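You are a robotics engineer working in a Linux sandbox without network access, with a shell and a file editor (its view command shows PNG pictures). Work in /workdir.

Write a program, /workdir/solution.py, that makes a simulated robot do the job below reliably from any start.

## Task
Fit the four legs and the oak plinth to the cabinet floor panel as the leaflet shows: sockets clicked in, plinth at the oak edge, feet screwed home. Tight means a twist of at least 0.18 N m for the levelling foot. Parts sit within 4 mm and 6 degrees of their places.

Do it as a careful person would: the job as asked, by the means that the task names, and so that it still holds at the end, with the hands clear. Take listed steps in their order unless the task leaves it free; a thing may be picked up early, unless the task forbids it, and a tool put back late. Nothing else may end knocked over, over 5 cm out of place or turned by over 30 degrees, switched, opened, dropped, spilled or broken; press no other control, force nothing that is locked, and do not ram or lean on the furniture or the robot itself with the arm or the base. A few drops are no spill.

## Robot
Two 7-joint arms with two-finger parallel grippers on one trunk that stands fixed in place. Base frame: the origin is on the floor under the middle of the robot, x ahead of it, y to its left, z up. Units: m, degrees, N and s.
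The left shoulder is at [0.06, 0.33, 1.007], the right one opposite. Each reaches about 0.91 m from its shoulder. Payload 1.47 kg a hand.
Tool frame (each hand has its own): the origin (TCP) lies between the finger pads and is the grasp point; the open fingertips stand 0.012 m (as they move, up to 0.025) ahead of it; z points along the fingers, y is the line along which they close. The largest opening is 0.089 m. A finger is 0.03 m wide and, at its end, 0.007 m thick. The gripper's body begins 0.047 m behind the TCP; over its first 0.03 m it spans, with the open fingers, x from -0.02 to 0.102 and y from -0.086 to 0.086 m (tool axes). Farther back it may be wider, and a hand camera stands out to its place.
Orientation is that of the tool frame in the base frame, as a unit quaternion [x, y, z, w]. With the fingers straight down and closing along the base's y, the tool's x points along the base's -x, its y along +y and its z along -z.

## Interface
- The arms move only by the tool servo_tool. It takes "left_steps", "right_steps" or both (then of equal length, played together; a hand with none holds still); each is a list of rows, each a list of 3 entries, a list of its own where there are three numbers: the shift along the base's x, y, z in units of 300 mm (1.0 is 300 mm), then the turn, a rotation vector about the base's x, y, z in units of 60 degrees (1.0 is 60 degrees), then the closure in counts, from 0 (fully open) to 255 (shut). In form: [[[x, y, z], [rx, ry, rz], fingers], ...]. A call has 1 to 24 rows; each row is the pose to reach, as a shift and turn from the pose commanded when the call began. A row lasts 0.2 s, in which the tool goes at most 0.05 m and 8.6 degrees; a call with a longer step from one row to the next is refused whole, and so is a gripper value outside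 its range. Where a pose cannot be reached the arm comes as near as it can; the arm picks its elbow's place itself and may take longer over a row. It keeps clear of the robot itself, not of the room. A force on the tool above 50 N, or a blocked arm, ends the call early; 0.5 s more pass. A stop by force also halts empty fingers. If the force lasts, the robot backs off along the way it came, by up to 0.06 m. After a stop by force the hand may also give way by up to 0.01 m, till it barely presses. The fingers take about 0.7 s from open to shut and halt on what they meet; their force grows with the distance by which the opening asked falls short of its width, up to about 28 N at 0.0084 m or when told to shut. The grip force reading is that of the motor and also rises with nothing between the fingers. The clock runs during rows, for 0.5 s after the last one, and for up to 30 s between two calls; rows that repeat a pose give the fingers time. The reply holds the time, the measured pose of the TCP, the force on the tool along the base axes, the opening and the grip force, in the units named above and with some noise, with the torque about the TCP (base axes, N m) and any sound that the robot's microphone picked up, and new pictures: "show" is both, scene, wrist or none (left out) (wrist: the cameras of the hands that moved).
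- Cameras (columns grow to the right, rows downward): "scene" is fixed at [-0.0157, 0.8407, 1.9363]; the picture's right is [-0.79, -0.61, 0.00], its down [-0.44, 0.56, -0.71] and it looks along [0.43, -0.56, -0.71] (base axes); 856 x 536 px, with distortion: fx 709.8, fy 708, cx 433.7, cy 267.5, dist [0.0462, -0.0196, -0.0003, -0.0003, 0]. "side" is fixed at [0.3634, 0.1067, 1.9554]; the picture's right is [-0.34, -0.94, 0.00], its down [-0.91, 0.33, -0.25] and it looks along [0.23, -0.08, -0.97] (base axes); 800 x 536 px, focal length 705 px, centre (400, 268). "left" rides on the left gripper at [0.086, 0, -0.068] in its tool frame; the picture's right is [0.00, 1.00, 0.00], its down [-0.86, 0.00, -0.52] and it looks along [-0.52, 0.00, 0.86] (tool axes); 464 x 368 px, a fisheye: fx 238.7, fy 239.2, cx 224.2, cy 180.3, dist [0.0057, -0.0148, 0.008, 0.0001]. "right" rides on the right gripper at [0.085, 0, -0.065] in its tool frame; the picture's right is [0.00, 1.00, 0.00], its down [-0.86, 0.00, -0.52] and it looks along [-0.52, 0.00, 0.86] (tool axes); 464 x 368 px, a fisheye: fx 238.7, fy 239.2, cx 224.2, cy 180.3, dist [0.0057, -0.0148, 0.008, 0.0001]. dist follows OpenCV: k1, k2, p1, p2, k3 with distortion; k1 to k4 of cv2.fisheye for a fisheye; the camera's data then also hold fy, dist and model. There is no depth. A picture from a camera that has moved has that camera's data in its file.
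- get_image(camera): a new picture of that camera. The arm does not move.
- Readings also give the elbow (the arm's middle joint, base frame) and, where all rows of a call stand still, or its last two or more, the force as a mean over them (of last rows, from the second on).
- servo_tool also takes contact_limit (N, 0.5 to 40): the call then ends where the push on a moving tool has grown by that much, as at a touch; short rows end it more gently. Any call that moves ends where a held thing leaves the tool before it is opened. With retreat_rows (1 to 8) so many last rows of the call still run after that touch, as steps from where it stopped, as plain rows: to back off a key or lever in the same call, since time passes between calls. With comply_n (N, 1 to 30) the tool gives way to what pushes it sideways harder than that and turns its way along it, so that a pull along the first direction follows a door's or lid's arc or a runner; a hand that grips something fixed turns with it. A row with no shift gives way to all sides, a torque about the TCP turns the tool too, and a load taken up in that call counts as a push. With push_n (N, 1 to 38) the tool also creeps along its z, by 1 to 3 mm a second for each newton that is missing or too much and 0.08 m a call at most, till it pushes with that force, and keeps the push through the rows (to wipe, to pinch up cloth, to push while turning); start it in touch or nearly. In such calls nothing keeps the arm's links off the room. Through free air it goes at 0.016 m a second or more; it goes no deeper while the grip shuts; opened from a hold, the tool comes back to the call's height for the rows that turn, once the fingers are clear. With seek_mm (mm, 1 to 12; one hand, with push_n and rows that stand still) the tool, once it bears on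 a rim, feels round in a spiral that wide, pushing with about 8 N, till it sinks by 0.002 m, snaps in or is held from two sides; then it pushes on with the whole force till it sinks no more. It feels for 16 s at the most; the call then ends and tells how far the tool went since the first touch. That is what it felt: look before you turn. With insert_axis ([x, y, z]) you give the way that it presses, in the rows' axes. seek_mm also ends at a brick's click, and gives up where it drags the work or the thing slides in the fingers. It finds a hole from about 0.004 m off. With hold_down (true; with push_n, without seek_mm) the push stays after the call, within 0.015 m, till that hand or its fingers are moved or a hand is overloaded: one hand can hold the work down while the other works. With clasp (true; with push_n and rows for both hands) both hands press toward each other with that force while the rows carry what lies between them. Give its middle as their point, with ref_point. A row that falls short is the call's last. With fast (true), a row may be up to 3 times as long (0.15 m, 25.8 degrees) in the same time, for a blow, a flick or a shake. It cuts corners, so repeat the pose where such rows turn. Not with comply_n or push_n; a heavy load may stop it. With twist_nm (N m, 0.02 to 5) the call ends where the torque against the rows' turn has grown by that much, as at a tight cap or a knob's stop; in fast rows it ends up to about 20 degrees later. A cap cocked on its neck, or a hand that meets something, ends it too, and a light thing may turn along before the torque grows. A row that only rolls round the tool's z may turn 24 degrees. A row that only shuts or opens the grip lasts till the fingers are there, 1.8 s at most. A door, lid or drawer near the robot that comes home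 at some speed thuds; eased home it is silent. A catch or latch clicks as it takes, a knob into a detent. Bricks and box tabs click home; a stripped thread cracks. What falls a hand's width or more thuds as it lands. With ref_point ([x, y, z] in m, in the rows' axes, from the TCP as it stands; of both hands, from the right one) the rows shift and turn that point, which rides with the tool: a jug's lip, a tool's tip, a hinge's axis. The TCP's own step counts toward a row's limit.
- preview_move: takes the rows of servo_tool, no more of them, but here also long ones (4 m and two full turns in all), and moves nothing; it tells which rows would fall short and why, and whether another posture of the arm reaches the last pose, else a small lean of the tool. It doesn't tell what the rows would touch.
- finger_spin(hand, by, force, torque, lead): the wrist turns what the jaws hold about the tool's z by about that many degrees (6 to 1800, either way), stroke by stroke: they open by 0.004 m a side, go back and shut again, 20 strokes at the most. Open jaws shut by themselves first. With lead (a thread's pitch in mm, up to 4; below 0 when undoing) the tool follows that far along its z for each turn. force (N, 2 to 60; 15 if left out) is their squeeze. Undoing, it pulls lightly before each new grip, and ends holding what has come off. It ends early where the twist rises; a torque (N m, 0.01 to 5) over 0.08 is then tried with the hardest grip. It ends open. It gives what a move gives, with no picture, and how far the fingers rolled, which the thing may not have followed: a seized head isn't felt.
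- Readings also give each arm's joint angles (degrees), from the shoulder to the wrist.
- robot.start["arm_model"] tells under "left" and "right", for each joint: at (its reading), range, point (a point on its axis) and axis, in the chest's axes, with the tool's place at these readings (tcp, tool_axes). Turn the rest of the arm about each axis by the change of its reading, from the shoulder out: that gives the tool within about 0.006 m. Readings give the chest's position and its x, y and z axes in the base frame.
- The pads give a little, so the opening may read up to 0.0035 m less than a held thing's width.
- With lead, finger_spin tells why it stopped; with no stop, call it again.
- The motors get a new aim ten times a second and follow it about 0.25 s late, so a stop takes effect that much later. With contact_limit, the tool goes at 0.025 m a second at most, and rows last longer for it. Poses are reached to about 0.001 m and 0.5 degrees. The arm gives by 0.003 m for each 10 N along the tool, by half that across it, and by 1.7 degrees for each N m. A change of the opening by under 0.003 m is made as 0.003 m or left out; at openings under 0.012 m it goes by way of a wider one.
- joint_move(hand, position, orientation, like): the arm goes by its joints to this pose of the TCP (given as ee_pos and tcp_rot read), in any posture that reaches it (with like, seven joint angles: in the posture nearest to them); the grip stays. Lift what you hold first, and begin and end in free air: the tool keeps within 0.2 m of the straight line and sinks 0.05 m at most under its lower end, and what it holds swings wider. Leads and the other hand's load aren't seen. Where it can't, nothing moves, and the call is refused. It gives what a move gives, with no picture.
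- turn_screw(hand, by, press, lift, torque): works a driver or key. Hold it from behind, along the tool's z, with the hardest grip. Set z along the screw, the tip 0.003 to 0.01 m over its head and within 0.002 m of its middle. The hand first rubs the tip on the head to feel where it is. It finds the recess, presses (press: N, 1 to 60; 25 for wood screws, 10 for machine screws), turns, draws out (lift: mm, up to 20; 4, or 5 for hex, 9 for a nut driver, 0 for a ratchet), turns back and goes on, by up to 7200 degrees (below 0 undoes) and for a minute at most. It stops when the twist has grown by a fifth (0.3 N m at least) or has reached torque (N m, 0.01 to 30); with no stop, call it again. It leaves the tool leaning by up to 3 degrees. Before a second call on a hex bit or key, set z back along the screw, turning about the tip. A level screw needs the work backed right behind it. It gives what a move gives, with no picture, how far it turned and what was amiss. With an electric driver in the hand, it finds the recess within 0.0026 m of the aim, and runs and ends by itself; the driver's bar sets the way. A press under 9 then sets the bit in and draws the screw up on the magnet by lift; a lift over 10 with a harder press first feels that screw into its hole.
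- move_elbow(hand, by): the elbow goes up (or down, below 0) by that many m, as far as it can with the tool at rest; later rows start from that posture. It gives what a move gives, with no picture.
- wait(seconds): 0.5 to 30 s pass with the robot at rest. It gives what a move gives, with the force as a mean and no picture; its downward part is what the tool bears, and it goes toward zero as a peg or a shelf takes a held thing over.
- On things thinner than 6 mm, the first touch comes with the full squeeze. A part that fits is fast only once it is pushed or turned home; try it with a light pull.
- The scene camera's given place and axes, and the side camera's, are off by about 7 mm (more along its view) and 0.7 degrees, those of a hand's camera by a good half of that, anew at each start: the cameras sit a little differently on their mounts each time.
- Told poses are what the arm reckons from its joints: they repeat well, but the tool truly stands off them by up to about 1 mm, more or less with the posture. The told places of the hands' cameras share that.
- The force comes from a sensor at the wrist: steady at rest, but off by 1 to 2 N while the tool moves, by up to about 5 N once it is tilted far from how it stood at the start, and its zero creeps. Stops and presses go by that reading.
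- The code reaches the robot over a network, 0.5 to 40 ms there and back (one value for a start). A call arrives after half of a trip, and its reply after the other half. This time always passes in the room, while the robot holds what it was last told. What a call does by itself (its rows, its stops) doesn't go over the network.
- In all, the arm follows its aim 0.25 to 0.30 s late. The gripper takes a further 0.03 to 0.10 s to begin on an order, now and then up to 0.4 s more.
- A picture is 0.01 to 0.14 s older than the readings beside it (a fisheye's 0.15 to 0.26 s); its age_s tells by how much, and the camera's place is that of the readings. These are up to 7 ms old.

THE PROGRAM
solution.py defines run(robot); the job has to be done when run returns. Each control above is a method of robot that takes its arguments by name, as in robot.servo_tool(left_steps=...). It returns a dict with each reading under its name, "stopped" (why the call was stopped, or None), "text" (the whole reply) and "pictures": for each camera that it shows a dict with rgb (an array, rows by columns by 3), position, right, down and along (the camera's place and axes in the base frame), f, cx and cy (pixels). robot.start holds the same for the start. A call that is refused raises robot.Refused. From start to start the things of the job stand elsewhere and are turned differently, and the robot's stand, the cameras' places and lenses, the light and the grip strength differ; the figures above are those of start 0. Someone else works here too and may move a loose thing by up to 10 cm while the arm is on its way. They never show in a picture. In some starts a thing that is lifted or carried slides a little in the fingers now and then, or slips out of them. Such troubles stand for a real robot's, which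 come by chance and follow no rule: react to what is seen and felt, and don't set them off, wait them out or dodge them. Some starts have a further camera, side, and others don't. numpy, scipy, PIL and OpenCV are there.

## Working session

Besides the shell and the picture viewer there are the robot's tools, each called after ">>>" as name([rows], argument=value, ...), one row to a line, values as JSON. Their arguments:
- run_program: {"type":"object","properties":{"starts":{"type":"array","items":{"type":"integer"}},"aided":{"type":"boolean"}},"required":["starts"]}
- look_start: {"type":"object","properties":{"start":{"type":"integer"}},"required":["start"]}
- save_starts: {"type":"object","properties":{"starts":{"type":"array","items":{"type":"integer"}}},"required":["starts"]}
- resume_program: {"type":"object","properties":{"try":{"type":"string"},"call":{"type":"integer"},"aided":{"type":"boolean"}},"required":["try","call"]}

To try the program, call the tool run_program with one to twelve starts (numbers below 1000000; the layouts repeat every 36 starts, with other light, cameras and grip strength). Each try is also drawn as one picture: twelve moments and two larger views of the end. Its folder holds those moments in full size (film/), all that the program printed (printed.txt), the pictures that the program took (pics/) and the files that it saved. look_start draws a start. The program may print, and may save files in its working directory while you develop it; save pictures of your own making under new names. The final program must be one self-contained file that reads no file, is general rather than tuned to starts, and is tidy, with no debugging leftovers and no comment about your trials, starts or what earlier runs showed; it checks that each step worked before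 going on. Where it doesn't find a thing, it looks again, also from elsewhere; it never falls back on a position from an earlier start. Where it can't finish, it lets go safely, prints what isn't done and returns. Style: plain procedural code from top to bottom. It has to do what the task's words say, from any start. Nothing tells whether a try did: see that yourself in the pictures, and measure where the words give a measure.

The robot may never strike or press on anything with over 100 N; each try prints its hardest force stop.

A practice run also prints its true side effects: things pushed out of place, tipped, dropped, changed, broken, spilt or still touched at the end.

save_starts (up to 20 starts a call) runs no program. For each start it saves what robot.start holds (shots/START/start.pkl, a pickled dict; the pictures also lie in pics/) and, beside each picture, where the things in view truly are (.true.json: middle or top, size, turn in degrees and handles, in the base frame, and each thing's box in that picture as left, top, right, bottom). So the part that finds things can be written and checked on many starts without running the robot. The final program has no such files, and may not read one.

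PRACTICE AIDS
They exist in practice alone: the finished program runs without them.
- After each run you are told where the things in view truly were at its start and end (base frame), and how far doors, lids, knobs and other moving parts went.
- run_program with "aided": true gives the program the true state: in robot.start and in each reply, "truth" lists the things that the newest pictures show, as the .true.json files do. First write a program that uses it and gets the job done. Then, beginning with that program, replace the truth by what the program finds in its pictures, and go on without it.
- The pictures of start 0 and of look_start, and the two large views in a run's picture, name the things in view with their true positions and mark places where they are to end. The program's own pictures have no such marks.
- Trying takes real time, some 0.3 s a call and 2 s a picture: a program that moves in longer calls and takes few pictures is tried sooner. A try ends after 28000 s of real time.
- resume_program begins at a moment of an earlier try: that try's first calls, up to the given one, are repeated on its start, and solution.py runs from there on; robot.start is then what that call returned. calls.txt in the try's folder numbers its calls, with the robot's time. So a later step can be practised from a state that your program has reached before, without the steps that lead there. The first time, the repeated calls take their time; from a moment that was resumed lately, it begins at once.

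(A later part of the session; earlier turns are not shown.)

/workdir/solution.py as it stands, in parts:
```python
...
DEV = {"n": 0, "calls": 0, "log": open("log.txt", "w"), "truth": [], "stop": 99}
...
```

>>> resume_program(try="044_start192", call=371, aided=true)

```text
start 192: the program ran to its end; ended at 940 s after 138 calls; force stops 0; side effects: none; picture: runs/049_start192/film.png
truly, at the start (base frame, m): cabinet floor panel middle [0.674, -0.08, 0.749], turned -99.0 degrees; leg tube middle [0.664, 0.127, 0.787], turned -107.0 degrees; leg tube middle [0.559, 0.173, 0.787], turned -125.0 degrees; leg tube middle [0.596, 0.243, 0.787], turned -103.0 degrees; leg tube middle [0.584, 0.311, 0.787], turned -97.0 degrees; oak plinth middle [0.715, -0.419, 0.788], turned 0.0 degrees; leg socket middle [0.682, 0.283, 0.766], turned -90.0 degrees; levelling foot middle [0.588, -0.341, 0.757], turned -92.0 degrees; leg socket middle [0.682, 0.197, 0.766], turned -90.0 degrees; levelling foot middle [0.661, -0.317, 0.757], turned -83.0 degrees; leg socket middle [0.768, 0.283, 0.766], turned -90.0 degrees; levelling foot middle [0.742, -0.342, 0.757], turned -89.0 degrees; leg socket middle [0.768, 0.197, 0.766], turned -90.0 degrees; levelling foot middle [0.895, -0.313, 0.757], turned -60.0 degrees
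truly, at the end (base frame, m): cabinet floor panel middle [0.632, -0.016, 0.749], turned -90.0 degrees; leg tube middle [0.571, 0.08, 0.811], turned 170.0 degrees; leg tube middle [0.695, -0.111, 0.811], turned 121.0 degrees; leg tube middle [0.695, 0.08, 0.811], turned 148.0 degrees; leg tube middle [0.571, -0.111, 0.811], turned 173.0 degrees; oak plinth middle [0.556, -0.015, 0.798], turned -90.0 degrees; leg socket middle [0.572, 0.079, 0.766], turned -109.0 degrees; levelling foot middle [0.571, 0.08, 0.86], turned -132.0 degrees; leg socket middle [0.696, 0.079, 0.766], turned -55.0 degrees; levelling foot middle [0.695, -0.111, 0.86], turned -153.0 degrees; leg socket middle [0.572, -0.111, 0.766], turned -122.0 degrees; levelling foot middle [0.571, -0.111, 0.86], turned -152.0 degrees; leg socket middle [0.696, -0.111, 0.766], turned -68.0 degrees; levelling foot middle [0.695, 0.08, 0.86], turned -142.0 degrees
Foot 1 is tight at 0.48 N m.
Foot 3 is tight at 0.47 N m.
Foot 2 is tight at 0.34 N m.
Foot 4 is tight at 0.33 N m.
All four legs and the plinth are fitted.
```

```bash
cd /workdir; f=$(find runs/049_start192 -name log.txt); grep -v "^SEEN loose" $f | sed -n '/CHECKPOINT/,$p' | grep -E "^[A-Z]| 88\.| 87\." | cut -c1-150 | head -90
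```

```text
CHECKPOINT 17 34
  #36 t=762.6 L n=8 [0.6022 0.1323 0.9341 -120.0 88.2 -0.0] F [-1.0, -0.6, -0.4] Tz 0.06 w 0.0423 g 0.0   ['stops so far: 1'] q -10 62 12 61 60 113 -1
  #37 t=763.7 L n=2 [0.6033 0.1327 0.8641 -120.6 87.8 -0.2] F [-1.0, -0.7, -0.6] Tz 0.05 w 0.0423 g 0.1   ['stops so far: 1'] q -10 71 12 55 57 112 -1
  #38 t=765.4 L n=4 [0.6030 0.1325 0.8342 -120.0 87.8 -0.2] F [-0.9, -0.8, -0.5] Tz 0.04 w 0.0423 g 0.0 cont=5.0  ['stops so far: 1'] q -9 75 12 53 57
  #39 t=768.0 L n=6 [0.5772 0.0885 0.8324 -120.0 88.0 0.1] F [0.0, -0.6, -0.6] Tz 0.0 w 0.0423 g 0.0 cont=5.0  ['stops so far: 1'] q -7 68 13 66 58 10
  #40 t=768.9 L n=2 [0.5778 0.0888 0.8282 -120.5 88.1 0.1] F [-0.4, -0.8, -0.3] Tz 0.04 w 0.0423 g 0.1   ['stops so far: 1'] q -7 69 13 64 57 104 -134
  #41 t=769.9 L n=1 [0.5778 0.0888 0.8282 -120.7 88.1 0.1] F [-0.9, -0.7, -0.2] Tz 0.05 w 0.0297 g 28.0   ['stops so far: 1'] q -7 69 13 64 57 104 -13
TWIST 0.48
  #53 t=789.0 L n=1 [0.5778 0.0892 0.8279 -120.6 88.2 0.2] F [-0.7, -0.5, -0.6] Tz 0.03 w 0.0399 g 0.0   ['stops so far: 1'] q -6 69 11 64 59 105 -135
  #54 t=791.9 L n=11 [0.6026 0.1323 0.9349 -120.3 88.0 -0.2] F [-0.6, -0.6, -0.3] Tz -0.01 w 0.0399 g 0.0   ['stops so far: 1'] q -11 62 14 60 59 112 
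CHECKPOINT 18 54
  #55 t=793.4 L n=4 [0.7010 0.1399 0.9334 -95.4 88.1 -0.1] F [-0.8, -1.0, -0.3] Tz 0.06 w 0.0432 g 0.0   ['stops so far: 1'] q -12 60 12 66 73 93 -124
  #56 t=794.5 L n=2 [0.7012 0.1396 0.8641 -94.9 88.0 0.3] F [-1.1, -0.7, -0.4] Tz 0.12 w 0.0432 g 0.1   ['stops so far: 1'] q -12 67 12 62 72 91 -128
  #57 t=796.3 L n=4 [0.7015 0.1401 0.8347 -95.4 88.0 0.3] F [-0.9, -0.8, -0.1] Tz 0.1 w 0.0432 g 0.1 cont=5.0  ['stops so far: 1'] q -12 72 12 58 71 9
  #58 t=798.8 L n=6 [0.6961 0.0899 0.8323 -95.4 87.9 -0.2] F [-0.8, -0.6, -0.3] Tz 0.07 w 0.0432 g 0.1 cont=5.0  ['stops so far: 1'] q -8 71 14 61 73 
  #59 t=799.8 L n=2 [0.6970 0.0898 0.8283 -94.9 87.8 -0.2] F [-1.0, -0.5, -0.2] Tz 0.12 w 0.0432 g 0.0   ['stops so far: 1'] q -8 71 14 62 73 86 -130
  #60 t=800.7 L n=1 [0.6968 0.0899 0.8283 -94.9 87.9 -0.1] F [0.5, -0.4, 0.2] Tz 0.08 w 0.03 g 27.7   ['stops so far: 1'] q -8 71 14 62 73 86 -131
TWIST 0.47
  #73 t=820.4 L n=1 [0.6973 0.0896 0.8281 -94.8 88.1 -0.1] F [-1.1, -0.7, -0.3] Tz 0.12 w 0.0399 g 0.0   ['stops so far: 1'] q -8 71 14 62 73 86 -131
  #74 t=823.2 L n=11 [0.7007 0.1405 0.9338 -95.6 88.0 -0.2] F [-0.8, -0.6, -0.3] Tz 0.07 w 0.0399 g 0.0   ['stops so far: 1'] q -13 59 12 66 73 92 -12
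CHECKPOINT 19 75
  #78 t=837.8 R n=8 [0.6021 -0.1656 0.9343 120.1 87.7 0.0] F [0.9, -0.3, 0.2] Tz 0.11 w 0.0417 g 0.0   ['stops so far: 1'] q -2 62 -10 58 74 124 -129
  #79 t=838.7 R n=2 [0.6009 -0.1649 0.8653 119.6 87.8 -0.1] F [0.8, -0.2, 0.4] Tz 0.08 w 0.0417 g 0.1   ['stops so far: 1'] q -3 70 -9 55 72 121 -133
  #80 t=840.5 R n=4 [0.6018 -0.1645 0.8332 119.5 88.2 -0.1] F [0.9, -0.5, 0.1] Tz 0.09 w 0.0417 g 0.0 cont=5.0  ['stops so far: 1'] q -4 76 -8 50 71 1
  #81 t=843.0 R n=5 [0.5768 -0.1223 0.8323 119.6 88.0 0.2] F [1.5, -0.7, 0.6] Tz 0.08 w 0.0417 g 0.1 cont=5.0  ['stops so far: 1'] q 3 68 -10 65 73 11
  #82 t=844.0 R n=2 [0.5768 -0.1214 0.8281 120.2 88.4 -0.1] F [1.4, -0.5, 0.6] Tz 0.08 w 0.0417 g 0.1   ['stops so far: 1'] q 3 69 -10 64 73 117 -140
  #83 t=845.1 R n=1 [0.5768 -0.1215 0.8281 120.1 88.3 -0.1] F [1.1, -0.5, 0.8] Tz 0.08 w 0.0297 g 27.8   ['stops so far: 1'] q 3 69 -10 64 73 117 -140
TWIST 0.33999999999999997
  #96 t=866.7 R n=1 [0.5768 -0.1216 0.8280 119.9 88.1 -0.2] F [1.1, -0.5, 0.1] Tz 0.09 w 0.0399 g 0.0   ['stops so far: 1'] q 3 69 -10 64 73 117 -140
  #97 t=869.5 R n=11 [0.6010 -0.1655 0.9342 119.9 87.9 0.1] F [0.7, -0.7, 0.1] Tz 0.04 w 0.0399 g 0.0   ['stops so far: 1'] q -2 62 -10 59 74 124 -129
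CHECKPOINT 20 97
  #98 t=871.0 R n=4 [0.7004 -0.1741 0.9341 94.8 88.2 -0.0] F [0.3, -0.8, 0.1] Tz 0.03 w 0.0432 g 0.1   ['stops so far: 1'] q -4 60 -8 64 87 104 -125
  #99 t=872.0 R n=2 [0.6998 -0.1723 0.8660 94.8 88.3 -0.2] F [0.6, -0.8, 0.7] Tz 0.07 w 0.0432 g 0.0   ['stops so far: 1'] q -4 68 -10 60 88 104 -130
  #100 t=873.8 R n=4 [0.6996 -0.1742 0.8322 94.7 87.8 0.2] F [0.4, -0.8, -0.2] Tz 0.07 w 0.0432 g 0.0 cont=5.0  ['stops so far: 1'] q -4 72 -9 57 87 1
  #101 t=876.4 R n=6 [0.6958 -0.1234 0.8327 94.8 87.7 0.2] F [0.3, -0.8, -0.2] Tz 0.04 w 0.0432 g 0.0 cont=5.0  ['stops so far: 1'] q -0 70 -7 62 88 9
  #102 t=877.4 R n=2 [0.6960 -0.1238 0.8285 94.6 88.2 -0.1] F [0.4, -0.8, -0.2] Tz 0.05 w 0.0432 g 0.1   ['stops so far: 1'] q -0 71 -7 61 88 99 -132
  #103 t=878.9 R n=1 [0.6962 -0.1239 0.8286 94.8 88.4 -0.0] F [0.3, -1.0, 2.3] Tz 0.06 w 0.03 g 27.9   ['stops so far: 1'] q -0 71 -7 61 88 99 -132
TWIST 0.33
  #115 t=899.7 R n=1 [0.6957 -0.1238 0.8282 94.6 88.2 -0.3] F [0.3, -0.7, -0.1] Tz 0.04 w 0.0399 g 0.0   ['stops so far: 1'] q -0 70 -7 62 88 98 -133
  #116 t=902.5 R n=11 [0.6995 -0.1741 0.9331 94.6 87.7 0.4] F [0.3, -0.7, -0.5] Tz 0.05 w 0.0405 g 0.1   ['stops so far: 1'] q -4 59 -8 65 87 104 -125
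CHECKPOINT 21 117
SEEN panel panel [ 0.6314 -0.0144  0.7597] -0.1 211 1.00 err [-0.6  1.6  1.7] -0.1
SEEN lean [-0.1 -1.5  0. ] foot [ 0.5711 -0.1107  0.8447] 0.0 48 0.86 err [0.1 0.3 1.7] 0.0
SEEN panel panel [ 0.6315 -0.0173  0.7597] -0.2 190 0.97 err [-0.5 -1.3  1.7] -0.2
SEEN lean [-0.6 -0.1  0. ] foot [ 0.5705 -0.1121  0.8447] 0.0 53 0.95 err [-0.5 -1.1  1.7] 0.0
LEAN 1 [ 0.5712 -0.1106  0.8787] [-0.3 -0.8  0. ]
WATCH lean [-1.  1.] tilt 0 [-1.  0.] tilt 0 [([0.632, -0.016, 0.749], 0), ([0.556, -0.015, 0.798], 0)]
CHECKPOINT 22 126
SEEN panel panel [ 0.6288 -0.0171  0.7597] -0.2 222 0.99 err [-3.2 -1.1  1.7] -0.2
SEEN lean [-0.4 -1.1  0. ] foot [0.5687 0.077  0.8447] 0.0 51 0.93 err [-2.3 -3.   1.7] 0.0
SEEN panel panel [ 0.6304 -0.0153  0.7597] -0.1 216 1.00 err [-1.6  0.7  1.7] -0.1
SEEN lean [1.1 1.7 0. ] foot [0.5716 0.0815 0.8447] 0.0 52 0.93 err [0.6 1.5 1.7] 0.0
LEAN 0 [0.5698 0.0789 0.8787] [0.3 0.3 0. ]
WATCH lean [-1.  1.] tilt 0 [-1.  0.] tilt 0 [([0.632, -0.016, 0.749], 0), ([0.556, -0.015, 0.798], 0)]
```

```bash
cd /workdir && python3 final.py && cp solution.py tmp/solution_v5.py && grep -c "DEV" solution.py; sed -n '/^def look_over_leg/,$p' solution.py; uptime
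```

```text
unused top-level: [] twice: set()
1643 lines; longest 124 over 130: 0 over 120: 18
0
def look_over_leg(hand, leg, swing):
    travel(hand, aloft(hand, stance_at(foot_top(leg), bearing(hand, foot_top(leg)) + swing)), 0.067)
    view = take_picture(hand)
    look_for_panel(view)
    return view


def run_down(leg):
    """Spin a foot down its thread with one hand, bearing on it so that the tube stays."""
    hand = HANDS[leg % 2]
    view = look_over_leg(hand, leg, 60.0)
    if refine(seat_of("foot", leg), [view], [])[2] < 0.4:
        state["fitted"].remove(("foot", leg))
        raise Trouble("a foot is not on its tube any more")
    start = stance_at(foot_top(leg), bearing(hand, foot_top(leg)) + 120.0)
    move(hand, raised(start, 0.04))
    if feel(hand, start):
        raise Trouble("the hand met something on its way down to the foot")
    settle(hand, start)
    turns = [[0, 0, -k * 23.5 / 60] for k in range(11)]
    rows = [[[0, 0, 0], turn, 255] for turn in turns[:1] + turns]
    rows += [[[0, 0, 0], turn, closure(0.067)] for turn in turns[::-1]]
    for _ in range(5):
        play({hand: rows}, push_n=12.0)
    move(hand, within_reach(hand, raised(here(hand), 0.05)), step=0.025)
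    view = take_picture(hand)
    look_for_panel(view)
    foot, good, _ = refine(thing("foot", to_world(state["panel"], HOLES[leg] + UP * FOOT_HOME)), [view], [], height=True)
    if good < 20 or to_local(state["panel"], foot["place"])[2] > FOOT_HOME + 0.003:
        raise Trouble("the foot has not gone down its thread")
    state["fitted"].append(("run down", leg))


def twist(turner, start):
    """Turn a foot in small steps, stroke by stroke, till it bears enough of a twist; returns that twist."""
    for _ in range(12):
        slack = reading(turner, "ft_torque")[2]
        if abs(set_fingers(turner, 0.0) - GRIP_WIDTH["foot"]) > 0.004:
            raise Trouble("the fingers did not close on the foot")
        most = 0.0
        for _ in range(7):
            if most < ENOUGH_TWIST:
                play({turner: [[[0, 0, 0], [0, 0, -6 / 60], 255]] * 2})
                most = max(most, reading(turner, "ft_torque")[2] - slack)
        set_fingers(turner, 0.066)
        if most >= ENOUGH_TWIST:
            return most
        move(turner, start)
    raise Trouble("the foot does not get tight")


def grip_tube(holder, hold):
    """The fingers just fit between the plinth's ring and the foot's skirt; the opening tells if they are on either."""
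    for height in (0.0, -0.0015, 0.0015):
        settle(holder, raised(hold, height))
        if -0.003 < set_fingers(holder, 0.0) - GRIP_WIDTH["tube"] < 0.0013:
            return
        set_fingers(holder, 0.041)
    raise Trouble("the fingers did not close on the tube")


def tighten(leg):
    """Hold a tube from the side with one hand and screw its foot home with the other."""
    holder, turner = HANDS[leg % 2], HANDS[1 - leg % 2]
    if not count("tight") and any(plan_hold(other) is None for other in range(4)):
        slide_panel()
    hold = plan_hold(leg)
    if hold is None:
        raise Trouble("a tube is out of reach")
    start, over_ring = plan_turning(turner, leg, hold), raised(hold, 0.004)
    back = backed(over_ring, 0.05)
    if here(holder)[4] < 60:
        travel(holder, stance_at(back[:3] + UP * 0.12, back[3], 30))
    move(holder, raised(back, 0.10), opening=0.042)
    lift_elbow(holder)
    move(holder, raised(back, 0.03))
    if feel(holder, back) or feel(holder, over_ring):
        raise Trouble("the hand met something on its way to the tube")
    grip_tube(holder, hold)
    cross(turner, raised(start, 0.04), 0.066)
    if feel(turner, start):
        raise Trouble("the hand met something on its way down to the foot")
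    settle(turner, start)
    torque = twist(turner, start)
    print(f"Foot {leg + 1} is tight at {torque:.2f} N m.")
    state["fitted"].append(("tight", leg))
    move(turner, raised(here(turner), 0.04), step=0.02)
    park(turner)
    set_fingers(holder, 0.040)
    move(holder, over_ring, back, raised(back, 0.10), step=0.02)
    if leg >= 2:
        move(holder, stance_at(back[:3] + UP * 0.12, back[3], 30))


def look_for_lean(hand, leg):
    """Where a foot's top belongs and how far it is off. Two opposite views cancel the camera's errors."""
    tops, leans = [], []
    for swing in (-90.0, 90.0):
        view = look_over_leg(hand, leg, swing)
        foot, good, _ = refine(seat_of("foot", leg), [view], [], (12.0, 6.0, 3.0, 2.0))
        if good < 20:
            raise Trouble("a foot is not seen over its socket")
        tops.append(foot_top(leg))
        leans.append(foot["place"] - seat_of("foot", leg)["place"])
    return np.mean(tops, axis=0), np.mean(leans, axis=0)


def straighten(leg):
    """See that the plinth doesn't keep a leg leaning in its socket; if it does, pinch the foot back to its place."""
    hand = HANDS[leg % 2]
    for _ in range(4):
        top, lean = look_for_lean(hand, leg)
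        if np.linalg.norm(lean) < 0.0028:
            state["fitted"].append(("upright", leg))
            return
        ahead = bearing(hand, top)
        pinch = stance_at(top - 0.0015 * unit(lean), ahead + wrap(2 * (heading(lean) + 90.0 - ahead)) / 2)
        move(hand, raised(pinch, 0.04), opening=0.078)
        if feel(hand, pinch):
            raise Trouble("the hand met something on its way down to the foot")
        settle(hand, pinch)
        set_fingers(hand, 0.0)
        set_fingers(hand, 0.078)
        move(hand, raised(pinch, 0.04), step=0.02)
    raise Trouble("a leg still leans")


def next_step():
    for kind, wanted in WANTED.items():
        if count(kind) < wanted:
            return fit_part(kind)
    for mark, step, legs in (("run down", run_down, (1, 3, 2, 0)), ("tight", tighten, (0, 2, 1, 3)),
                             ("upright", straighten, (1, 0))):
        for leg in legs:
            if (mark, leg) not in state["fitted"]:
                return step(leg)


def back_off():
    """Get both hands out of the work, empty."""
    for hand in HANDS:
        if not state["held"][hand] and state["fingers"][hand] == 255:
            set_fingers(hand, reading(hand, "grip_width") + 0.012)
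    for hand in sorted(HANDS, key=lambda h: here(h)[4]):
        stance = here(hand)
        if abs(stance[5]) > 5:
            move(hand, within_reach(hand, drawn_off(stance, 0.05)), step=0.02)
        if stance[4] > TILTS[-1] + 3:
            park(OTHER[hand])
            back = within_reach(hand, backed(stance, 0.05))
            move(hand, back, raised(back, 0.10), stance_at(back[:3] + UP * 0.12, back[3], 30), step=0.02)
        if here(hand)[2] < state["table"] + TRAVEL_HEIGHT - 0.02:
            move(hand, aloft(hand, here(hand)), step=0.025)
    for hand in HANDS:
        if state["held"][hand]:
            set_down(hand, state["held"][hand]["grasp"])
        park(hand)


def run(robot):
    state.clear()
    state.update({"robot": robot, "last": robot.start, "hand points": {}, "fingers": dict.fromkeys(HANDS, 0),
                  "held": dict.fromkeys(HANDS), "fitted": [], "loose": [], "fixtures": {}, "snapped": False,
                  "cameras set": False, "last at": {}, "doubted": [], "failed grasps": []})
    state["table"] = shoulder("left")[2] - TRAVEL_HEIGHT - 0.03
    setbacks, lost = 0, True
    try:
        for hand in sorted(HANDS, key=lambda h: -SIDE[h] * reading(h, "ee_pos")[1]):
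            unfold(hand)
    except robot.Refused as refusal:
        print(refusal)
    while count("upright") < 2 and setbacks < 8:
        done = len(state["fitted"])
        try:
            if lost:
                back_off()
                survey()
            next_step()
            lost = len(state["fitted"]) == done
        except (Trouble, robot.Refused) as trouble:
            print(f"{trouble}; looking again")
            lost = True
        setbacks = setbacks + 1 if lost else 0
    try:
        back_off()
    except (Trouble, robot.Refused) as trouble:
        print(trouble)
    for kind, wanted in WANTED.items():
        if count(kind) < wanted:
            print(f"Not done: {wanted - count(kind)} x {kind} still to be fitted.")
    if count("tight") < 4:
        print(f"Not done: {4 - count('tight')} x foot still to be screwed home.")
    elif count("upright") < 2:
        print("Not done: the legs behind the plinth are not seen to stand upright.")
    else:
        print("All four legs and the plinth are fitted.")
 07:04:59 up 20:47,  0 users,  load average: 0.00, 0.02, 0.00
```

>>> run_program(starts=[204,205,206,207,208,209,210,211,212,213,228,229], aided=false)

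```text
start 204: the program ran to its end; ended at 888 s after 462 calls; force stops 0; side effects: none; picture: runs/050_start204/film.png
truly, at the start (base frame, m): cabinet floor panel middle [0.695, -0.063, 0.749], turned -87.0 degrees; leg tube middle [0.606, 0.143, 0.787], turned -67.0 degrees; leg tube middle [0.58, 0.222, 0.787], turned -80.0 degrees; leg tube middle [0.567, 0.285, 0.787], turned -108.0 degrees; leg tube middle [0.585, 0.347, 0.787], turned -61.0 degrees; oak plinth middle [0.715, -0.419, 0.788], turned 0.0 degrees; leg socket middle [0.682, 0.283, 0.766], turned -90.0 degrees; levelling foot middle [0.589, -0.291, 0.757], turned -97.0 degrees; leg socket middle [0.682, 0.197, 0.766], turned -90.0 degrees; levelling foot middle [0.669, -0.266, 0.757], turned -103.0 degrees; leg socket middle [0.768, 0.283, 0.766], turned -90.0 degrees; levelling foot middle [0.751, -0.319, 0.757], turned -86.0 degrees; leg socket middle [0.768, 0.197, 0.766], turned -90.0 degrees; levelling foot middle [0.844, -0.332, 0.757], turned -77.0 degrees
truly, at the end (base frame, m): cabinet floor panel middle [0.631, -0.016, 0.749], turned -91.0 degrees; leg tube middle [0.694, -0.112, 0.811], turned 174.0 degrees; leg tube middle [0.571, -0.11, 0.811], turned 152.0 degrees; leg tube middle [0.573, 0.079, 0.811], turned -156.0 degrees; leg tube middle [0.696, 0.077, 0.811], turned -176.0 degrees; oak plinth middle [0.557, -0.015, 0.798], turned -91.0 degrees; leg socket middle [0.697, 0.078, 0.766], turned -114.0 degrees; levelling foot middle [0.573, 0.079, 0.86], turned -144.0 degrees; leg socket middle [0.573, 0.08, 0.766], turned -110.0 degrees; levelling foot middle [0.694, -0.112, 0.86], turned -178.0 degrees; leg socket middle [0.694, -0.112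, 0.766], turned -74.0 degrees; levelling foot middle [0.571, -0.11, 0.86], turned -157.0 degrees; leg socket middle [0.57, -0.11, 0.766], turned -123.0 degrees; levelling foot middle [0.696, 0.077, 0.86], turned -130.0 degrees
Foot 1 is tight at 0.33 N m.
Foot 3 is tight at 0.33 N m.
Foot 2 is tight at 0.36 N m.
Foot 4 is tight at 0.48 N m.
All four legs and the plinth are fitted.

start 205: the program ran to its end; ended at 890 s after 474 calls; force stops 0; side effects: none; picture: runs/050_start205/film.png
truly, at the start (base frame, m): cabinet floor panel middle [0.709, -0.078, 0.749], turned -77.0 degrees; leg tube middle [0.577, 0.166, 0.787], turned -90.0 degrees; leg tube middle [0.587, 0.218, 0.787], turned -87.0 degrees; leg tube middle [0.599, 0.284, 0.787], turned -83.0 degrees; leg tube middle [0.731, 0.41, 0.787], turned -96.0 degrees; oak plinth middle [0.715, -0.419, 0.788], turned 0.0 degrees; leg socket middle [0.682, 0.283, 0.766], turned -90.0 degrees; levelling foot middle [0.581, -0.32, 0.757], turned -73.0 degrees; leg socket middle [0.682, 0.197, 0.766], turned -90.0 degrees; levelling foot middle [0.673, -0.298, 0.757], turned -87.0 degrees; leg socket middle [0.768, 0.283, 0.766], turned -90.0 degrees; levelling foot middle [0.756, -0.303, 0.757], turned -91.0 degrees; leg socket middle [0.768, 0.197, 0.766], turned -90.0 degrees; levelling foot middle [0.871, -0.31, 0.757], turned -124.0 degrees
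truly, at the end (base frame, m): cabinet floor panel middle [0.631, -0.016, 0.749], turned -90.0 degrees; leg tube middle [0.694, -0.111, 0.811], turned 123.0 degrees; leg tube middle [0.57, -0.11, 0.811], turned 142.0 degrees; leg tube middle [0.572, 0.08, 0.811], turned 113.0 degrees; leg tube middle [0.696, 0.079, 0.811], turned 131.0 degrees; oak plinth middle [0.557, -0.015, 0.798], turned -91.0 degrees; leg socket middle [0.572, 0.08, 0.766], turned -131.0 degrees; levelling foot middle [0.572, 0.08, 0.86], turned -122.0 degrees; leg socket middle [0.695, -0.111, 0.766], turned -160.0 degrees; levelling foot middle [0.694, -0.111, 0.86], turned -156.0 degrees; leg socket middle [0.696, 0.079, 0.766], turned -124.0 degrees; levelling foot middle [0.57, -0.11, 0.86], turned -155.0 degrees; leg socket middle [0.571, -0.11, 0.766], turned -133.0 degrees; levelling foot middle [0.696, 0.079, 0.86], turned 179.0 degrees
Foot 1 is tight at 0.62 N m.
Foot 3 is tight at 0.52 N m.
Foot 2 is tight at 0.55 N m.
Foot 4 is tight at 0.58 N m.
All four legs and the plinth are fitted.

start 206: the program ran to its end; ended at 899 s after 488 calls; force stops 0; side effects: none; picture: runs/050_start206/film.png
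truly, at the start (base frame, m): cabinet floor panel middle [0.713, -0.066, 0.749], turned -102.0 degrees; leg tube middle [0.545, 0.178, 0.787], turned -85.0 degrees; leg tube middle [0.619, 0.143, 0.787], turned -111.0 degrees; leg tube middle [0.596, 0.292, 0.787], turned -116.0 degrees; leg tube middle [0.668, 0.394, 0.787], turned -60.0 degrees; oak plinth middle [0.715, -0.419, 0.788], turned 0.0 degrees; leg socket middle [0.682, 0.283, 0.766], turned -90.0 degrees; levelling foot middle [0.574, -0.301, 0.757], turned -93.0 degrees; leg socket middle [0.682, 0.197, 0.766], turned -90.0 degrees; levelling foot middle [0.658, -0.303, 0.757], turned -110.0 degrees; leg socket middle [0.768, 0.283, 0.766], turned -90.0 degrees; levelling foot middle [0.757, -0.306, 0.757], turned -83.0 degrees; leg socket middle [0.768, 0.197, 0.766], turned -90.0 degrees; levelling foot middle [0.879, -0.3, 0.757], turned -64.0 degrees
truly, at the end (base frame, m): cabinet floor panel middle [0.63, -0.018, 0.749], turned -91.0 degrees; leg tube middle [0.693, -0.114, 0.811], turned 166.0 degrees; leg tube middle [0.572, 0.078, 0.811], turned 170.0 degrees; leg tube middle [0.569, -0.111, 0.811], turned 140.0 degrees; leg tube middle [0.696, 0.076, 0.811], turned -142.0 degrees; oak plinth middle [0.556, -0.016, 0.798], turned -91.0 degrees; leg socket middle [0.569, -0.112, 0.766], turned -116.0 degrees; levelling foot middle [0.572, 0.078, 0.86], turned -140.0 degrees; leg socket middle [0.572, 0.078, 0.766], turned -97.0 degrees; levelling foot middle [0.569, -0.111, 0.86], turned -178.0 degrees; leg socket middle [0.696, 0.076, 0.766], turned -102.0 degrees; levelling foot middle [0.693, -0.114, 0.86], turned -145.0 degrees; leg socket middle [0.693, -0.114, 0.766], turned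 -54.0 degrees; levelling foot middle [0.696, 0.076, 0.86], turned -126.0 degrees
the foot is not seen where it was; looking again
Foot 1 is tight at 0.33 N m.
Foot 3 is tight at 0.47 N m.
Foot 2 is tight at 0.44 N m.
Foot 4 is tight at 0.33 N m.
All four legs and the plinth are fitted.

start 207: the program ran to its end; ended at 926 s after 497 calls; force stops 0; side effects: none; picture: runs/050_start207/film.png
truly, at the start (base frame, m): cabinet floor panel middle [0.695, -0.088, 0.749], turned -85.0 degrees; leg tube middle [0.695, 0.114, 0.787], turned -116.0 degrees; leg tube middle [0.597, 0.121, 0.787], turned -107.0 degrees; leg tube middle [0.584, 0.245, 0.787], turned -61.0 degrees; leg tube middle [0.561, 0.321, 0.787], turned -93.0 degrees; oak plinth middle [0.715, -0.419, 0.788], turned 0.0 degrees; leg socket middle [0.682, 0.283, 0.766], turned -90.0 degrees; levelling foot middle [0.559, -0.323, 0.757], turned -80.0 degrees; leg socket middle [0.682, 0.197, 0.766], turned -90.0 degrees; levelling foot middle [0.667, -0.311, 0.757], turned -88.0 degrees; leg socket middle [0.768, 0.283, 0.766], turned -90.0 degrees; levelling foot middle [0.758, -0.332, 0.757], turned -88.0 degrees; leg socket middle [0.768, 0.197, 0.766], turned -90.0 degrees; levelling foot middle [0.902, -0.29, 0.757], turned -115.0 degrees
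truly, at the end (base frame, m): cabinet floor panel middle [0.632, -0.017, 0.749], turned -90.0 degrees; leg tube middle [0.572, 0.079, 0.811], turned 134.0 degrees; leg tube middle [0.571, -0.112, 0.811], turned 128.0 degrees; leg tube middle [0.695, -0.112, 0.811], turned 177.0 degrees; leg tube middle [0.696, 0.079, 0.811], turned 147.0 degrees; oak plinth middle [0.558, -0.017, 0.798], turned -90.0 degrees; leg socket middle [0.572, 0.078, 0.766], turned -124.0 degrees; levelling foot middle [0.571, -0.112, 0.86], turned -151.0 degrees; leg socket middle [0.696, -0.112, 0.766], turned -133.0 degrees; levelling foot middle [0.695, -0.112, 0.86], turned -147.0 degrees; leg socket middle [0.572, -0.112, 0.766], turned -148.0 degrees; levelling foot middle [0.572, 0.079, 0.86], turned -138.0 degrees; leg socket middle [0.696, 0.078, 0.766], turned -117.0 degrees; levelling foot middle [0.696, 0.079, 0.86], turned -123.0 degrees
the socket slipped out of the left hand; looking again
Foot 1 is tight at 0.34 N m.
Foot 3 is tight at 0.48 N m.
Foot 2 is tight at 0.55 N m.
Foot 4 is tight at 0.34 N m.
All four legs and the plinth are fitted.

start 208: the program ran to its end; ended at 889 s after 478 calls; force stops 0; side effects: none; picture: runs/050_start208/film.png
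truly, at the start (base frame, m): cabinet floor panel middle [0.729, -0.067, 0.749], turned -104.0 degrees; leg tube middle [0.608, 0.154, 0.787], turned -103.0 degrees; leg tube middle [0.549, 0.181, 0.787], turned -113.0 degrees; leg tube middle [0.548, 0.291, 0.787], turned -107.0 degrees; leg tube middle [0.6, 0.337, 0.787], turned -101.0 degrees; oak plinth middle [0.715, -0.419, 0.788], turned 0.0 degrees; leg socket middle [0.682, 0.283, 0.766], turned -90.0 degrees; levelling foot middle [0.572, -0.309, 0.757], turned -91.0 degrees; leg socket middle [0.682, 0.197, 0.766], turned -90.0 degrees; levelling foot middle [0.652, -0.318, 0.757], turned -78.0 degrees; leg socket middle [0.768, 0.283, 0.766], turned -90.0 degrees; levelling foot middle [0.741, -0.315, 0.757], turned -64.0 degrees; leg socket middle [0.768, 0.197, 0.766], turned -90.0 degrees; levelling foot middle [0.893, -0.29, 0.757], turned -95.0 degrees
truly, at the end (base frame, m): cabinet floor panel middle [0.632, -0.018, 0.749], turned -91.0 degrees; leg tube middle [0.574, 0.078, 0.811], turned -153.0 degrees; leg tube middle [0.694, -0.114, 0.811], turned 151.0 degrees; leg tube middle [0.697, 0.076, 0.811], turned -133.0 degrees; leg tube middle [0.57, -0.112, 0.811], turned 147.0 degrees; oak plinth middle [0.558, -0.016, 0.798], turned -91.0 degrees; leg socket middle [0.573, 0.078, 0.766], turned -100.0 degrees; levelling foot middle [0.694, -0.114, 0.86], turned -149.0 degrees; leg socket middle [0.694, -0.114, 0.766], turned -155.0 degrees; levelling foot middle [0.574, 0.078, 0.86], turned -98.0 degrees; leg socket middle [0.57, -0.112, 0.766], turned -114.0 degrees; levelling foot middle [0.57, -0.112, 0.86], turned -120.0 degrees; leg socket middle [0.697, 0.076, 0.766], turned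 -65.0 degrees; levelling foot middle [0.697, 0.076, 0.86], turned -164.0 degrees
Foot 1 is tight at 0.36 N m.
Foot 3 is tight at 0.36 N m.
Foot 2 is tight at 0.60 N m.
Foot 4 is tight at 0.37 N m.
All four legs and the plinth are fitted.

start 209: the program ran to its end; ended at 903 s after 482 calls; force stops 0; side effects: none; picture: runs/050_start209/film.png
truly, at the start (base frame, m): cabinet floor panel middle [0.734, -0.082, 0.749], turned -81.0 degrees; leg tube middle [0.626, 0.12, 0.787], turned -99.0 degrees; leg tube middle [0.616, 0.219, 0.787], turned -89.0 degrees; leg tube middle [0.553, 0.268, 0.787], turned -89.0 degrees; leg tube middle [0.704, 0.376, 0.787], turned -96.0 degrees; oak plinth middle [0.715, -0.419, 0.788], turned 0.0 degrees; leg socket middle [0.682, 0.283, 0.766], turned -90.0 degrees; levelling foot middle [0.565, -0.34, 0.757], turned -87.0 degrees; leg socket middle [0.682, 0.197, 0.766], turned -90.0 degrees; levelling foot middle [0.644, -0.333, 0.757], turned -86.0 degrees; leg socket middle [0.768, 0.283, 0.766], turned -90.0 degrees; levelling foot middle [0.73, -0.308, 0.757], turned -67.0 degrees; leg socket middle [0.768, 0.197, 0.766], turned -90.0 degrees; levelling foot middle [0.88, -0.329, 0.757], turned -63.0 degrees
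truly, at the end (base frame, m): cabinet floor panel middle [0.63, -0.018, 0.749], turned -91.0 degrees; leg tube middle [0.692, -0.114, 0.811], turned 166.0 degrees; leg tube middle [0.695, 0.077, 0.811], turned 163.0 degrees; leg tube middle [0.571, 0.079, 0.811], turned 158.0 degrees; leg tube middle [0.569, -0.112, 0.811], turned 120.0 degrees; oak plinth middle [0.556, -0.017, 0.798], turned -91.0 degrees; leg socket middle [0.693, -0.114, 0.766], turned -132.0 degrees; levelling foot middle [0.569, -0.112, 0.86], turned -158.0 degrees; leg socket middle [0.571, 0.078, 0.766], turned -117.0 degrees; levelling foot middle [0.571, 0.079, 0.86], turned -137.0 degrees; leg socket middle [0.695, 0.076, 0.766], turned -119.0 degrees; levelling foot middle [0.692, -0.114, 0.86], turned -132.0 degrees; leg socket middle [0.569, -0.112, 0.766], turned -99.0 degrees; levelling foot middle [0.695, 0.077, 0.86], turned -115.0 degrees
Foot 1 is tight at 0.58 N m.
Foot 3 is tight at 0.34 N m.
Foot 2 is tight at 0.55 N m.
Foot 4 is tight at 0.58 N m.
All four legs and the plinth are fitted.

start 210: the program ran to its end; ended at 938 s after 481 calls; force stops 1, the hardest at 50 N; side effects: none; picture: runs/050_start210/film.png
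truly, at the start (base frame, m): cabinet floor panel middle [0.733, -0.074, 0.749], turned -105.0 degrees; leg tube middle [0.58, 0.137, 0.787], turned -81.0 degrees; leg tube middle [0.571, 0.204, 0.787], turned -94.0 degrees; leg tube middle [0.652, 0.349, 0.787], turned -86.0 degrees; leg tube middle [0.553, 0.294, 0.787], turned -113.0 degrees; oak plinth middle [0.715, -0.419, 0.788], turned 0.0 degrees; leg socket middle [0.682, 0.283, 0.766], turned -90.0 degrees; levelling foot middle [0.58, -0.298, 0.757], turned -96.0 degrees; leg socket middle [0.682, 0.197, 0.766], turned -90.0 degrees; levelling foot middle [0.664, -0.321, 0.757], turned -79.0 degrees; leg socket middle [0.768, 0.283, 0.766], turned -90.0 degrees; levelling foot middle [0.754, -0.322, 0.757], turned -106.0 degrees; leg socket middle [0.768, 0.197, 0.766], turned -90.0 degrees; levelling foot middle [0.868, -0.34, 0.757], turned -97.0 degrees
truly, at the end (base frame, m): cabinet floor panel middle [0.631, -0.016, 0.749], turned -91.0 degrees; leg tube middle [0.571, -0.11, 0.811], turned 173.0 degrees; leg tube middle [0.694, -0.111, 0.811], turned 145.0 degrees; leg tube middle [0.572, 0.08, 0.811], turned -178.0 degrees; leg tube middle [0.696, 0.079, 0.811], turned 164.0 degrees; oak plinth middle [0.558, -0.015, 0.798], turned -90.0 degrees; leg socket middle [0.57, -0.11, 0.766], turned -83.0 degrees; levelling foot middle [0.571, -0.11, 0.86], turned -157.0 degrees; leg socket middle [0.694, -0.111, 0.766], turned -124.0 degrees; levelling foot middle [0.572, 0.08, 0.86], turned -122.0 degrees; leg socket middle [0.572, 0.08, 0.766], turned -99.0 degrees; levelling foot middle [0.694, -0.111, 0.86], turned 172.0 degrees; leg socket middle [0.696, 0.079, 0.766], turned -46.0 degrees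; levelling foot middle [0.696, 0.079, 0.86], turned -148.0 degrees
Foot 1 is tight at 0.50 N m.
Foot 3 is tight at 0.34 N m.
Foot 2 is tight at 0.37 N m.
Foot 4 is tight at 0.50 N m.
All four legs and the plinth are fitted.

start 211: the program ran to its end; ended at 879 s after 461 calls; force stops 0; side effects: none; picture: runs/050_start211/film.png
truly, at the start (base frame, m): cabinet floor panel middle [0.713, -0.055, 0.749], turned -84.0 degrees; leg tube middle [0.596, 0.167, 0.787], turned -92.0 degrees; leg tube middle [0.578, 0.23, 0.787], turned -89.0 degrees; leg tube middle [0.581, 0.291, 0.787], turned -82.0 degrees; leg tube middle [0.642, 0.389, 0.787], turned -74.0 degrees; oak plinth middle [0.715, -0.419, 0.788], turned 0.0 degrees; leg socket middle [0.682, 0.283, 0.766], turned -90.0 degrees; levelling foot middle [0.558, -0.311, 0.757], turned -90.0 degrees; leg socket middle [0.682, 0.197, 0.766], turned -90.0 degrees; levelling foot middle [0.661, -0.279, 0.757], turned -87.0 degrees; leg socket middle [0.768, 0.283, 0.766], turned -90.0 degrees; levelling foot middle [0.761, -0.306, 0.757], turned -79.0 degrees; leg socket middle [0.768, 0.197, 0.766], turned -90.0 degrees; levelling foot middle [0.899, -0.287, 0.757], turned -50.0 degrees
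truly, at the end (base frame, m): cabinet floor panel middle [0.632, -0.016, 0.749], turned -90.0 degrees; leg tube middle [0.696, -0.111, 0.811], turned 123.0 degrees; leg tube middle [0.571, -0.111, 0.811], turned 139.0 degrees; leg tube middle [0.697, 0.079, 0.811], turned 177.0 degrees; leg tube middle [0.573, 0.08, 0.811], turned 158.0 degrees; oak plinth middle [0.558, -0.015, 0.798], turned -90.0 degrees; leg socket middle [0.573, 0.079, 0.766], turned -123.0 degrees; levelling foot middle [0.696, -0.111, 0.86], turned -147.0 degrees; leg socket middle [0.696, -0.112, 0.766], turned -38.0 degrees; levelling foot middle [0.573, 0.08, 0.86], turned -137.0 degrees; leg socket middle [0.572, -0.111, 0.766], turned -132.0 degrees; levelling foot middle [0.571, -0.111, 0.86], turned -143.0 degrees; leg socket middle [0.697, 0.078, 0.766], turned -108.0 degrees; levelling foot middle [0.697, 0.079, 0.86], turned -115.0 degrees
Foot 1 is tight at 0.33 N m.
Foot 3 is tight at 0.35 N m.
Foot 2 is tight at 0.48 N m.
Foot 4 is tight at 0.33 N m.
All four legs and the plinth are fitted.

start 212: the program ran to its end; ended at 858 s after 464 calls; force stops 0; side effects: none; picture: runs/050_start212/film.png
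truly, at the start (base frame, m): cabinet floor panel middle [0.699, -0.081, 0.749], turned -78.0 degrees; leg tube middle [0.567, 0.161, 0.787], turned -84.0 degrees; leg tube middle [0.567, 0.226, 0.787], turned -83.0 degrees; leg tube middle [0.558, 0.297, 0.787], turned -111.0 degrees; leg tube middle [0.615, 0.388, 0.787], turned -58.0 degrees; oak plinth middle [0.715, -0.419, 0.788], turned 0.0 degrees; leg socket middle [0.682, 0.283, 0.766], turned -90.0 degrees; levelling foot middle [0.583, -0.336, 0.757], turned -98.0 degrees; leg socket middle [0.682, 0.197, 0.766], turned -90.0 degrees; levelling foot middle [0.664, -0.309, 0.757], turned -77.0 degrees; leg socket middle [0.768, 0.283, 0.766], turned -90.0 degrees; levelling foot middle [0.757, -0.326, 0.757], turned -93.0 degrees; leg socket middle [0.768, 0.197, 0.766], turned -90.0 degrees; levelling foot middle [0.895, -0.304, 0.757], turned -99.0 degrees
truly, at the end (base frame, m): cabinet floor panel middle [0.633, -0.017, 0.749], turned -89.0 degrees; leg tube middle [0.573, -0.113, 0.811], turned 136.0 degrees; leg tube middle [0.698, -0.111, 0.811], turned 137.0 degrees; leg tube middle [0.696, 0.078, 0.811], turned 137.0 degrees; leg tube middle [0.573, 0.077, 0.811], turned 159.0 degrees; oak plinth middle [0.559, -0.019, 0.798], turned -90.0 degrees; leg socket middle [0.572, 0.077, 0.766], turned -130.0 degrees; levelling foot middle [0.698, -0.111, 0.86], turned -177.0 degrees; leg socket middle [0.698, -0.112, 0.766], turned -148.0 degrees; levelling foot middle [0.573, -0.113, 0.86], turned -142.0 degrees; leg socket middle [0.696, 0.078, 0.766], turned -123.0 degrees; levelling foot middle [0.573, 0.077, 0.86], turned -148.0 degrees; leg socket middle [0.574, -0.113, 0.766], turned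 -132.0 degrees; levelling foot middle [0.696, 0.078, 0.86], turned -168.0 degrees
Foot 1 is tight at 0.34 N m.
Foot 3 is tight at 0.35 N m.
Foot 2 is tight at 0.37 N m.
Foot 4 is tight at 0.36 N m.
All four legs and the plinth are fitted.

start 213: the program ran to its end; ended at 960 s after 509 calls; force stops 0; side effects: none; picture: runs/050_start213/film.png
truly, at the start (base frame, m): cabinet floor panel middle [0.72, -0.079, 0.749], turned -88.0 degrees; leg tube middle [0.721, 0.111, 0.787], turned -117.0 degrees; leg tube middle [0.585, 0.123, 0.787], turned -55.0 degrees; leg tube middle [0.586, 0.26, 0.787], turned -110.0 degrees; leg tube middle [0.711, 0.362, 0.787], turned -82.0 degrees; oak plinth middle [0.715, -0.419, 0.788], turned 0.0 degrees; leg socket middle [0.682, 0.283, 0.766], turned -90.0 degrees; levelling foot middle [0.578, -0.332, 0.757], turned -88.0 degrees; leg socket middle [0.682, 0.197, 0.766], turned -90.0 degrees; levelling foot middle [0.674, -0.309, 0.757], turned -85.0 degrees; leg socket middle [0.768, 0.283, 0.766], turned -90.0 degrees; levelling foot middle [0.751, -0.298, 0.757], turned -86.0 degrees; leg socket middle [0.768, 0.197, 0.766], turned -90.0 degrees; levelling foot middle [0.831, -0.337, 0.757], turned -76.0 degrees
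truly, at the end (base frame, m): cabinet floor panel middle [0.631, -0.016, 0.749], turned -90.0 degrees; leg tube middle [0.695, 0.078, 0.811], turned 157.0 degrees; leg tube middle [0.571, -0.112, 0.811], turned -175.0 degrees; leg tube middle [0.695, -0.112, 0.811], turned 135.0 degrees; leg tube middle [0.571, 0.079, 0.811], turned 161.0 degrees; oak plinth middle [0.557, -0.016, 0.798], turned -90.0 degrees; leg socket middle [0.572, 0.079, 0.766], turned -149.0 degrees; levelling foot middle [0.571, 0.079, 0.86], turned -135.0 degrees; leg socket middle [0.695, -0.111, 0.766], turned -110.0 degrees; levelling foot middle [0.695, -0.112, 0.86], turned -137.0 degrees; leg socket middle [0.571, -0.111, 0.766], turned -123.0 degrees; levelling foot middle [0.571, -0.112, 0.86], turned -154.0 degrees; leg socket middle [0.696, 0.079, 0.766], turned -89.0 degrees; levelling foot middle [0.695, 0.078, 0.86], turned -112.0 degrees
the plinth slipped out of the right hand; looking again
Foot 1 is tight at 0.58 N m.
Foot 3 is tight at 0.35 N m.
Foot 2 is tight at 0.48 N m.
Foot 4 is tight at 0.44 N m.
All four legs and the plinth are fitted.

start 228: the program ran to its end; ended at 907 s after 471 calls; force stops 0; side effects: none; picture: runs/050_start228/film.png
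truly, at the start (base frame, m): cabinet floor panel middle [0.674, -0.08, 0.749], turned -99.0 degrees; leg tube middle [0.664, 0.127, 0.787], turned -107.0 degrees; leg tube middle [0.559, 0.173, 0.787], turned -125.0 degrees; leg tube middle [0.596, 0.243, 0.787], turned -103.0 degrees; leg tube middle [0.584, 0.311, 0.787], turned -97.0 degrees; oak plinth middle [0.715, -0.419, 0.788], turned 0.0 degrees; leg socket middle [0.682, 0.283, 0.766], turned -90.0 degrees; levelling foot middle [0.588, -0.341, 0.757], turned -92.0 degrees; leg socket middle [0.682, 0.197, 0.766], turned -90.0 degrees; levelling foot middle [0.661, -0.317, 0.757], turned -83.0 degrees; leg socket middle [0.768, 0.283, 0.766], turned -90.0 degrees; levelling foot middle [0.742, -0.342, 0.757], turned -89.0 degrees; leg socket middle [0.768, 0.197, 0.766], turned -90.0 degrees; levelling foot middle [0.895, -0.313, 0.757], turned -60.0 degrees
truly, at the end (base frame, m): cabinet floor panel middle [0.632, -0.017, 0.749], turned -91.0 degrees; leg tube middle [0.573, 0.079, 0.811], turned 171.0 degrees; leg tube middle [0.695, -0.112, 0.811], turned 122.0 degrees; leg tube middle [0.697, 0.078, 0.811], turned 158.0 degrees; leg tube middle [0.57, -0.111, 0.811], turned 172.0 degrees; oak plinth middle [0.557, -0.016, 0.798], turned -91.0 degrees; leg socket middle [0.573, 0.079, 0.766], turned -110.0 degrees; levelling foot middle [0.573, 0.079, 0.86], turned -135.0 degrees; leg socket middle [0.697, 0.078, 0.766], turned -53.0 degrees; levelling foot middle [0.695, -0.112, 0.86], turned -154.0 degrees; leg socket middle [0.571, -0.111, 0.766], turned -123.0 degrees; levelling foot middle [0.57, -0.111, 0.86], turned -155.0 degrees; leg socket middle [0.695, -0.112, 0.766], turned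 -68.0 degrees; levelling foot middle [0.697, 0.078, 0.86], turned -134.0 degrees
Foot 1 is tight at 0.44 N m.
Foot 3 is tight at 0.33 N m.
Foot 2 is tight at 0.65 N m.
Foot 4 is tight at 0.38 N m.
All four legs and the plinth are fitted.

start 229: the program ran to its end; ended at 890 s after 474 calls; force stops 0; side effects: none; picture: runs/050_start229/film.png
truly, at the start (base frame, m): cabinet floor panel middle [0.708, -0.09, 0.749], turned -81.0 degrees; leg tube middle [0.589, 0.136, 0.787], turned -79.0 degrees; leg tube middle [0.588, 0.2, 0.787], turned -105.0 degrees; leg tube middle [0.562, 0.287, 0.787], turned -88.0 degrees; leg tube middle [0.591, 0.375, 0.787], turned -70.0 degrees; oak plinth middle [0.715, -0.419, 0.788], turned 0.0 degrees; leg socket middle [0.682, 0.283, 0.766], turned -90.0 degrees; levelling foot middle [0.579, -0.322, 0.757], turned -93.0 degrees; leg socket middle [0.682, 0.197, 0.766], turned -90.0 degrees; levelling foot middle [0.677, -0.303, 0.757], turned -93.0 degrees; leg socket middle [0.768, 0.283, 0.766], turned -90.0 degrees; levelling foot middle [0.751, -0.315, 0.757], turned -89.0 degrees; leg socket middle [0.768, 0.197, 0.766], turned -90.0 degrees; levelling foot middle [0.828, -0.314, 0.757], turned -93.0 degrees
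truly, at the end (base frame, m): cabinet floor panel middle [0.631, -0.017, 0.749], turned -90.0 degrees; leg tube middle [0.571, -0.111, 0.811], turned 146.0 degrees; leg tube middle [0.695, -0.112, 0.811], turned 129.0 degrees; leg tube middle [0.696, 0.078, 0.811], turned 153.0 degrees; leg tube middle [0.571, 0.078, 0.811], turned 169.0 degrees; oak plinth middle [0.557, -0.017, 0.798], turned -90.0 degrees; leg socket middle [0.572, 0.079, 0.766], turned -128.0 degrees; levelling foot middle [0.695, -0.112, 0.86], turned -158.0 degrees; leg socket middle [0.695, -0.112, 0.766], turned -128.0 degrees; levelling foot middle [0.571, 0.078, 0.86], turned -134.0 degrees; leg socket middle [0.571, -0.111, 0.766], turned -137.0 degrees; levelling foot middle [0.571, -0.111, 0.86], turned -141.0 degrees; leg socket middle [0.696, 0.078, 0.766], turned -118.0 degrees; levelling foot middle [0.696, 0.078, 0.86], turned -138.0 degrees
Foot 1 is tight at 0.33 N m.
Foot 3 is tight at 0.37 N m.
Foot 2 is tight at 0.34 N m.
Foot 4 is tight at 0.34 N m.
All four legs and the plinth are fitted.
```

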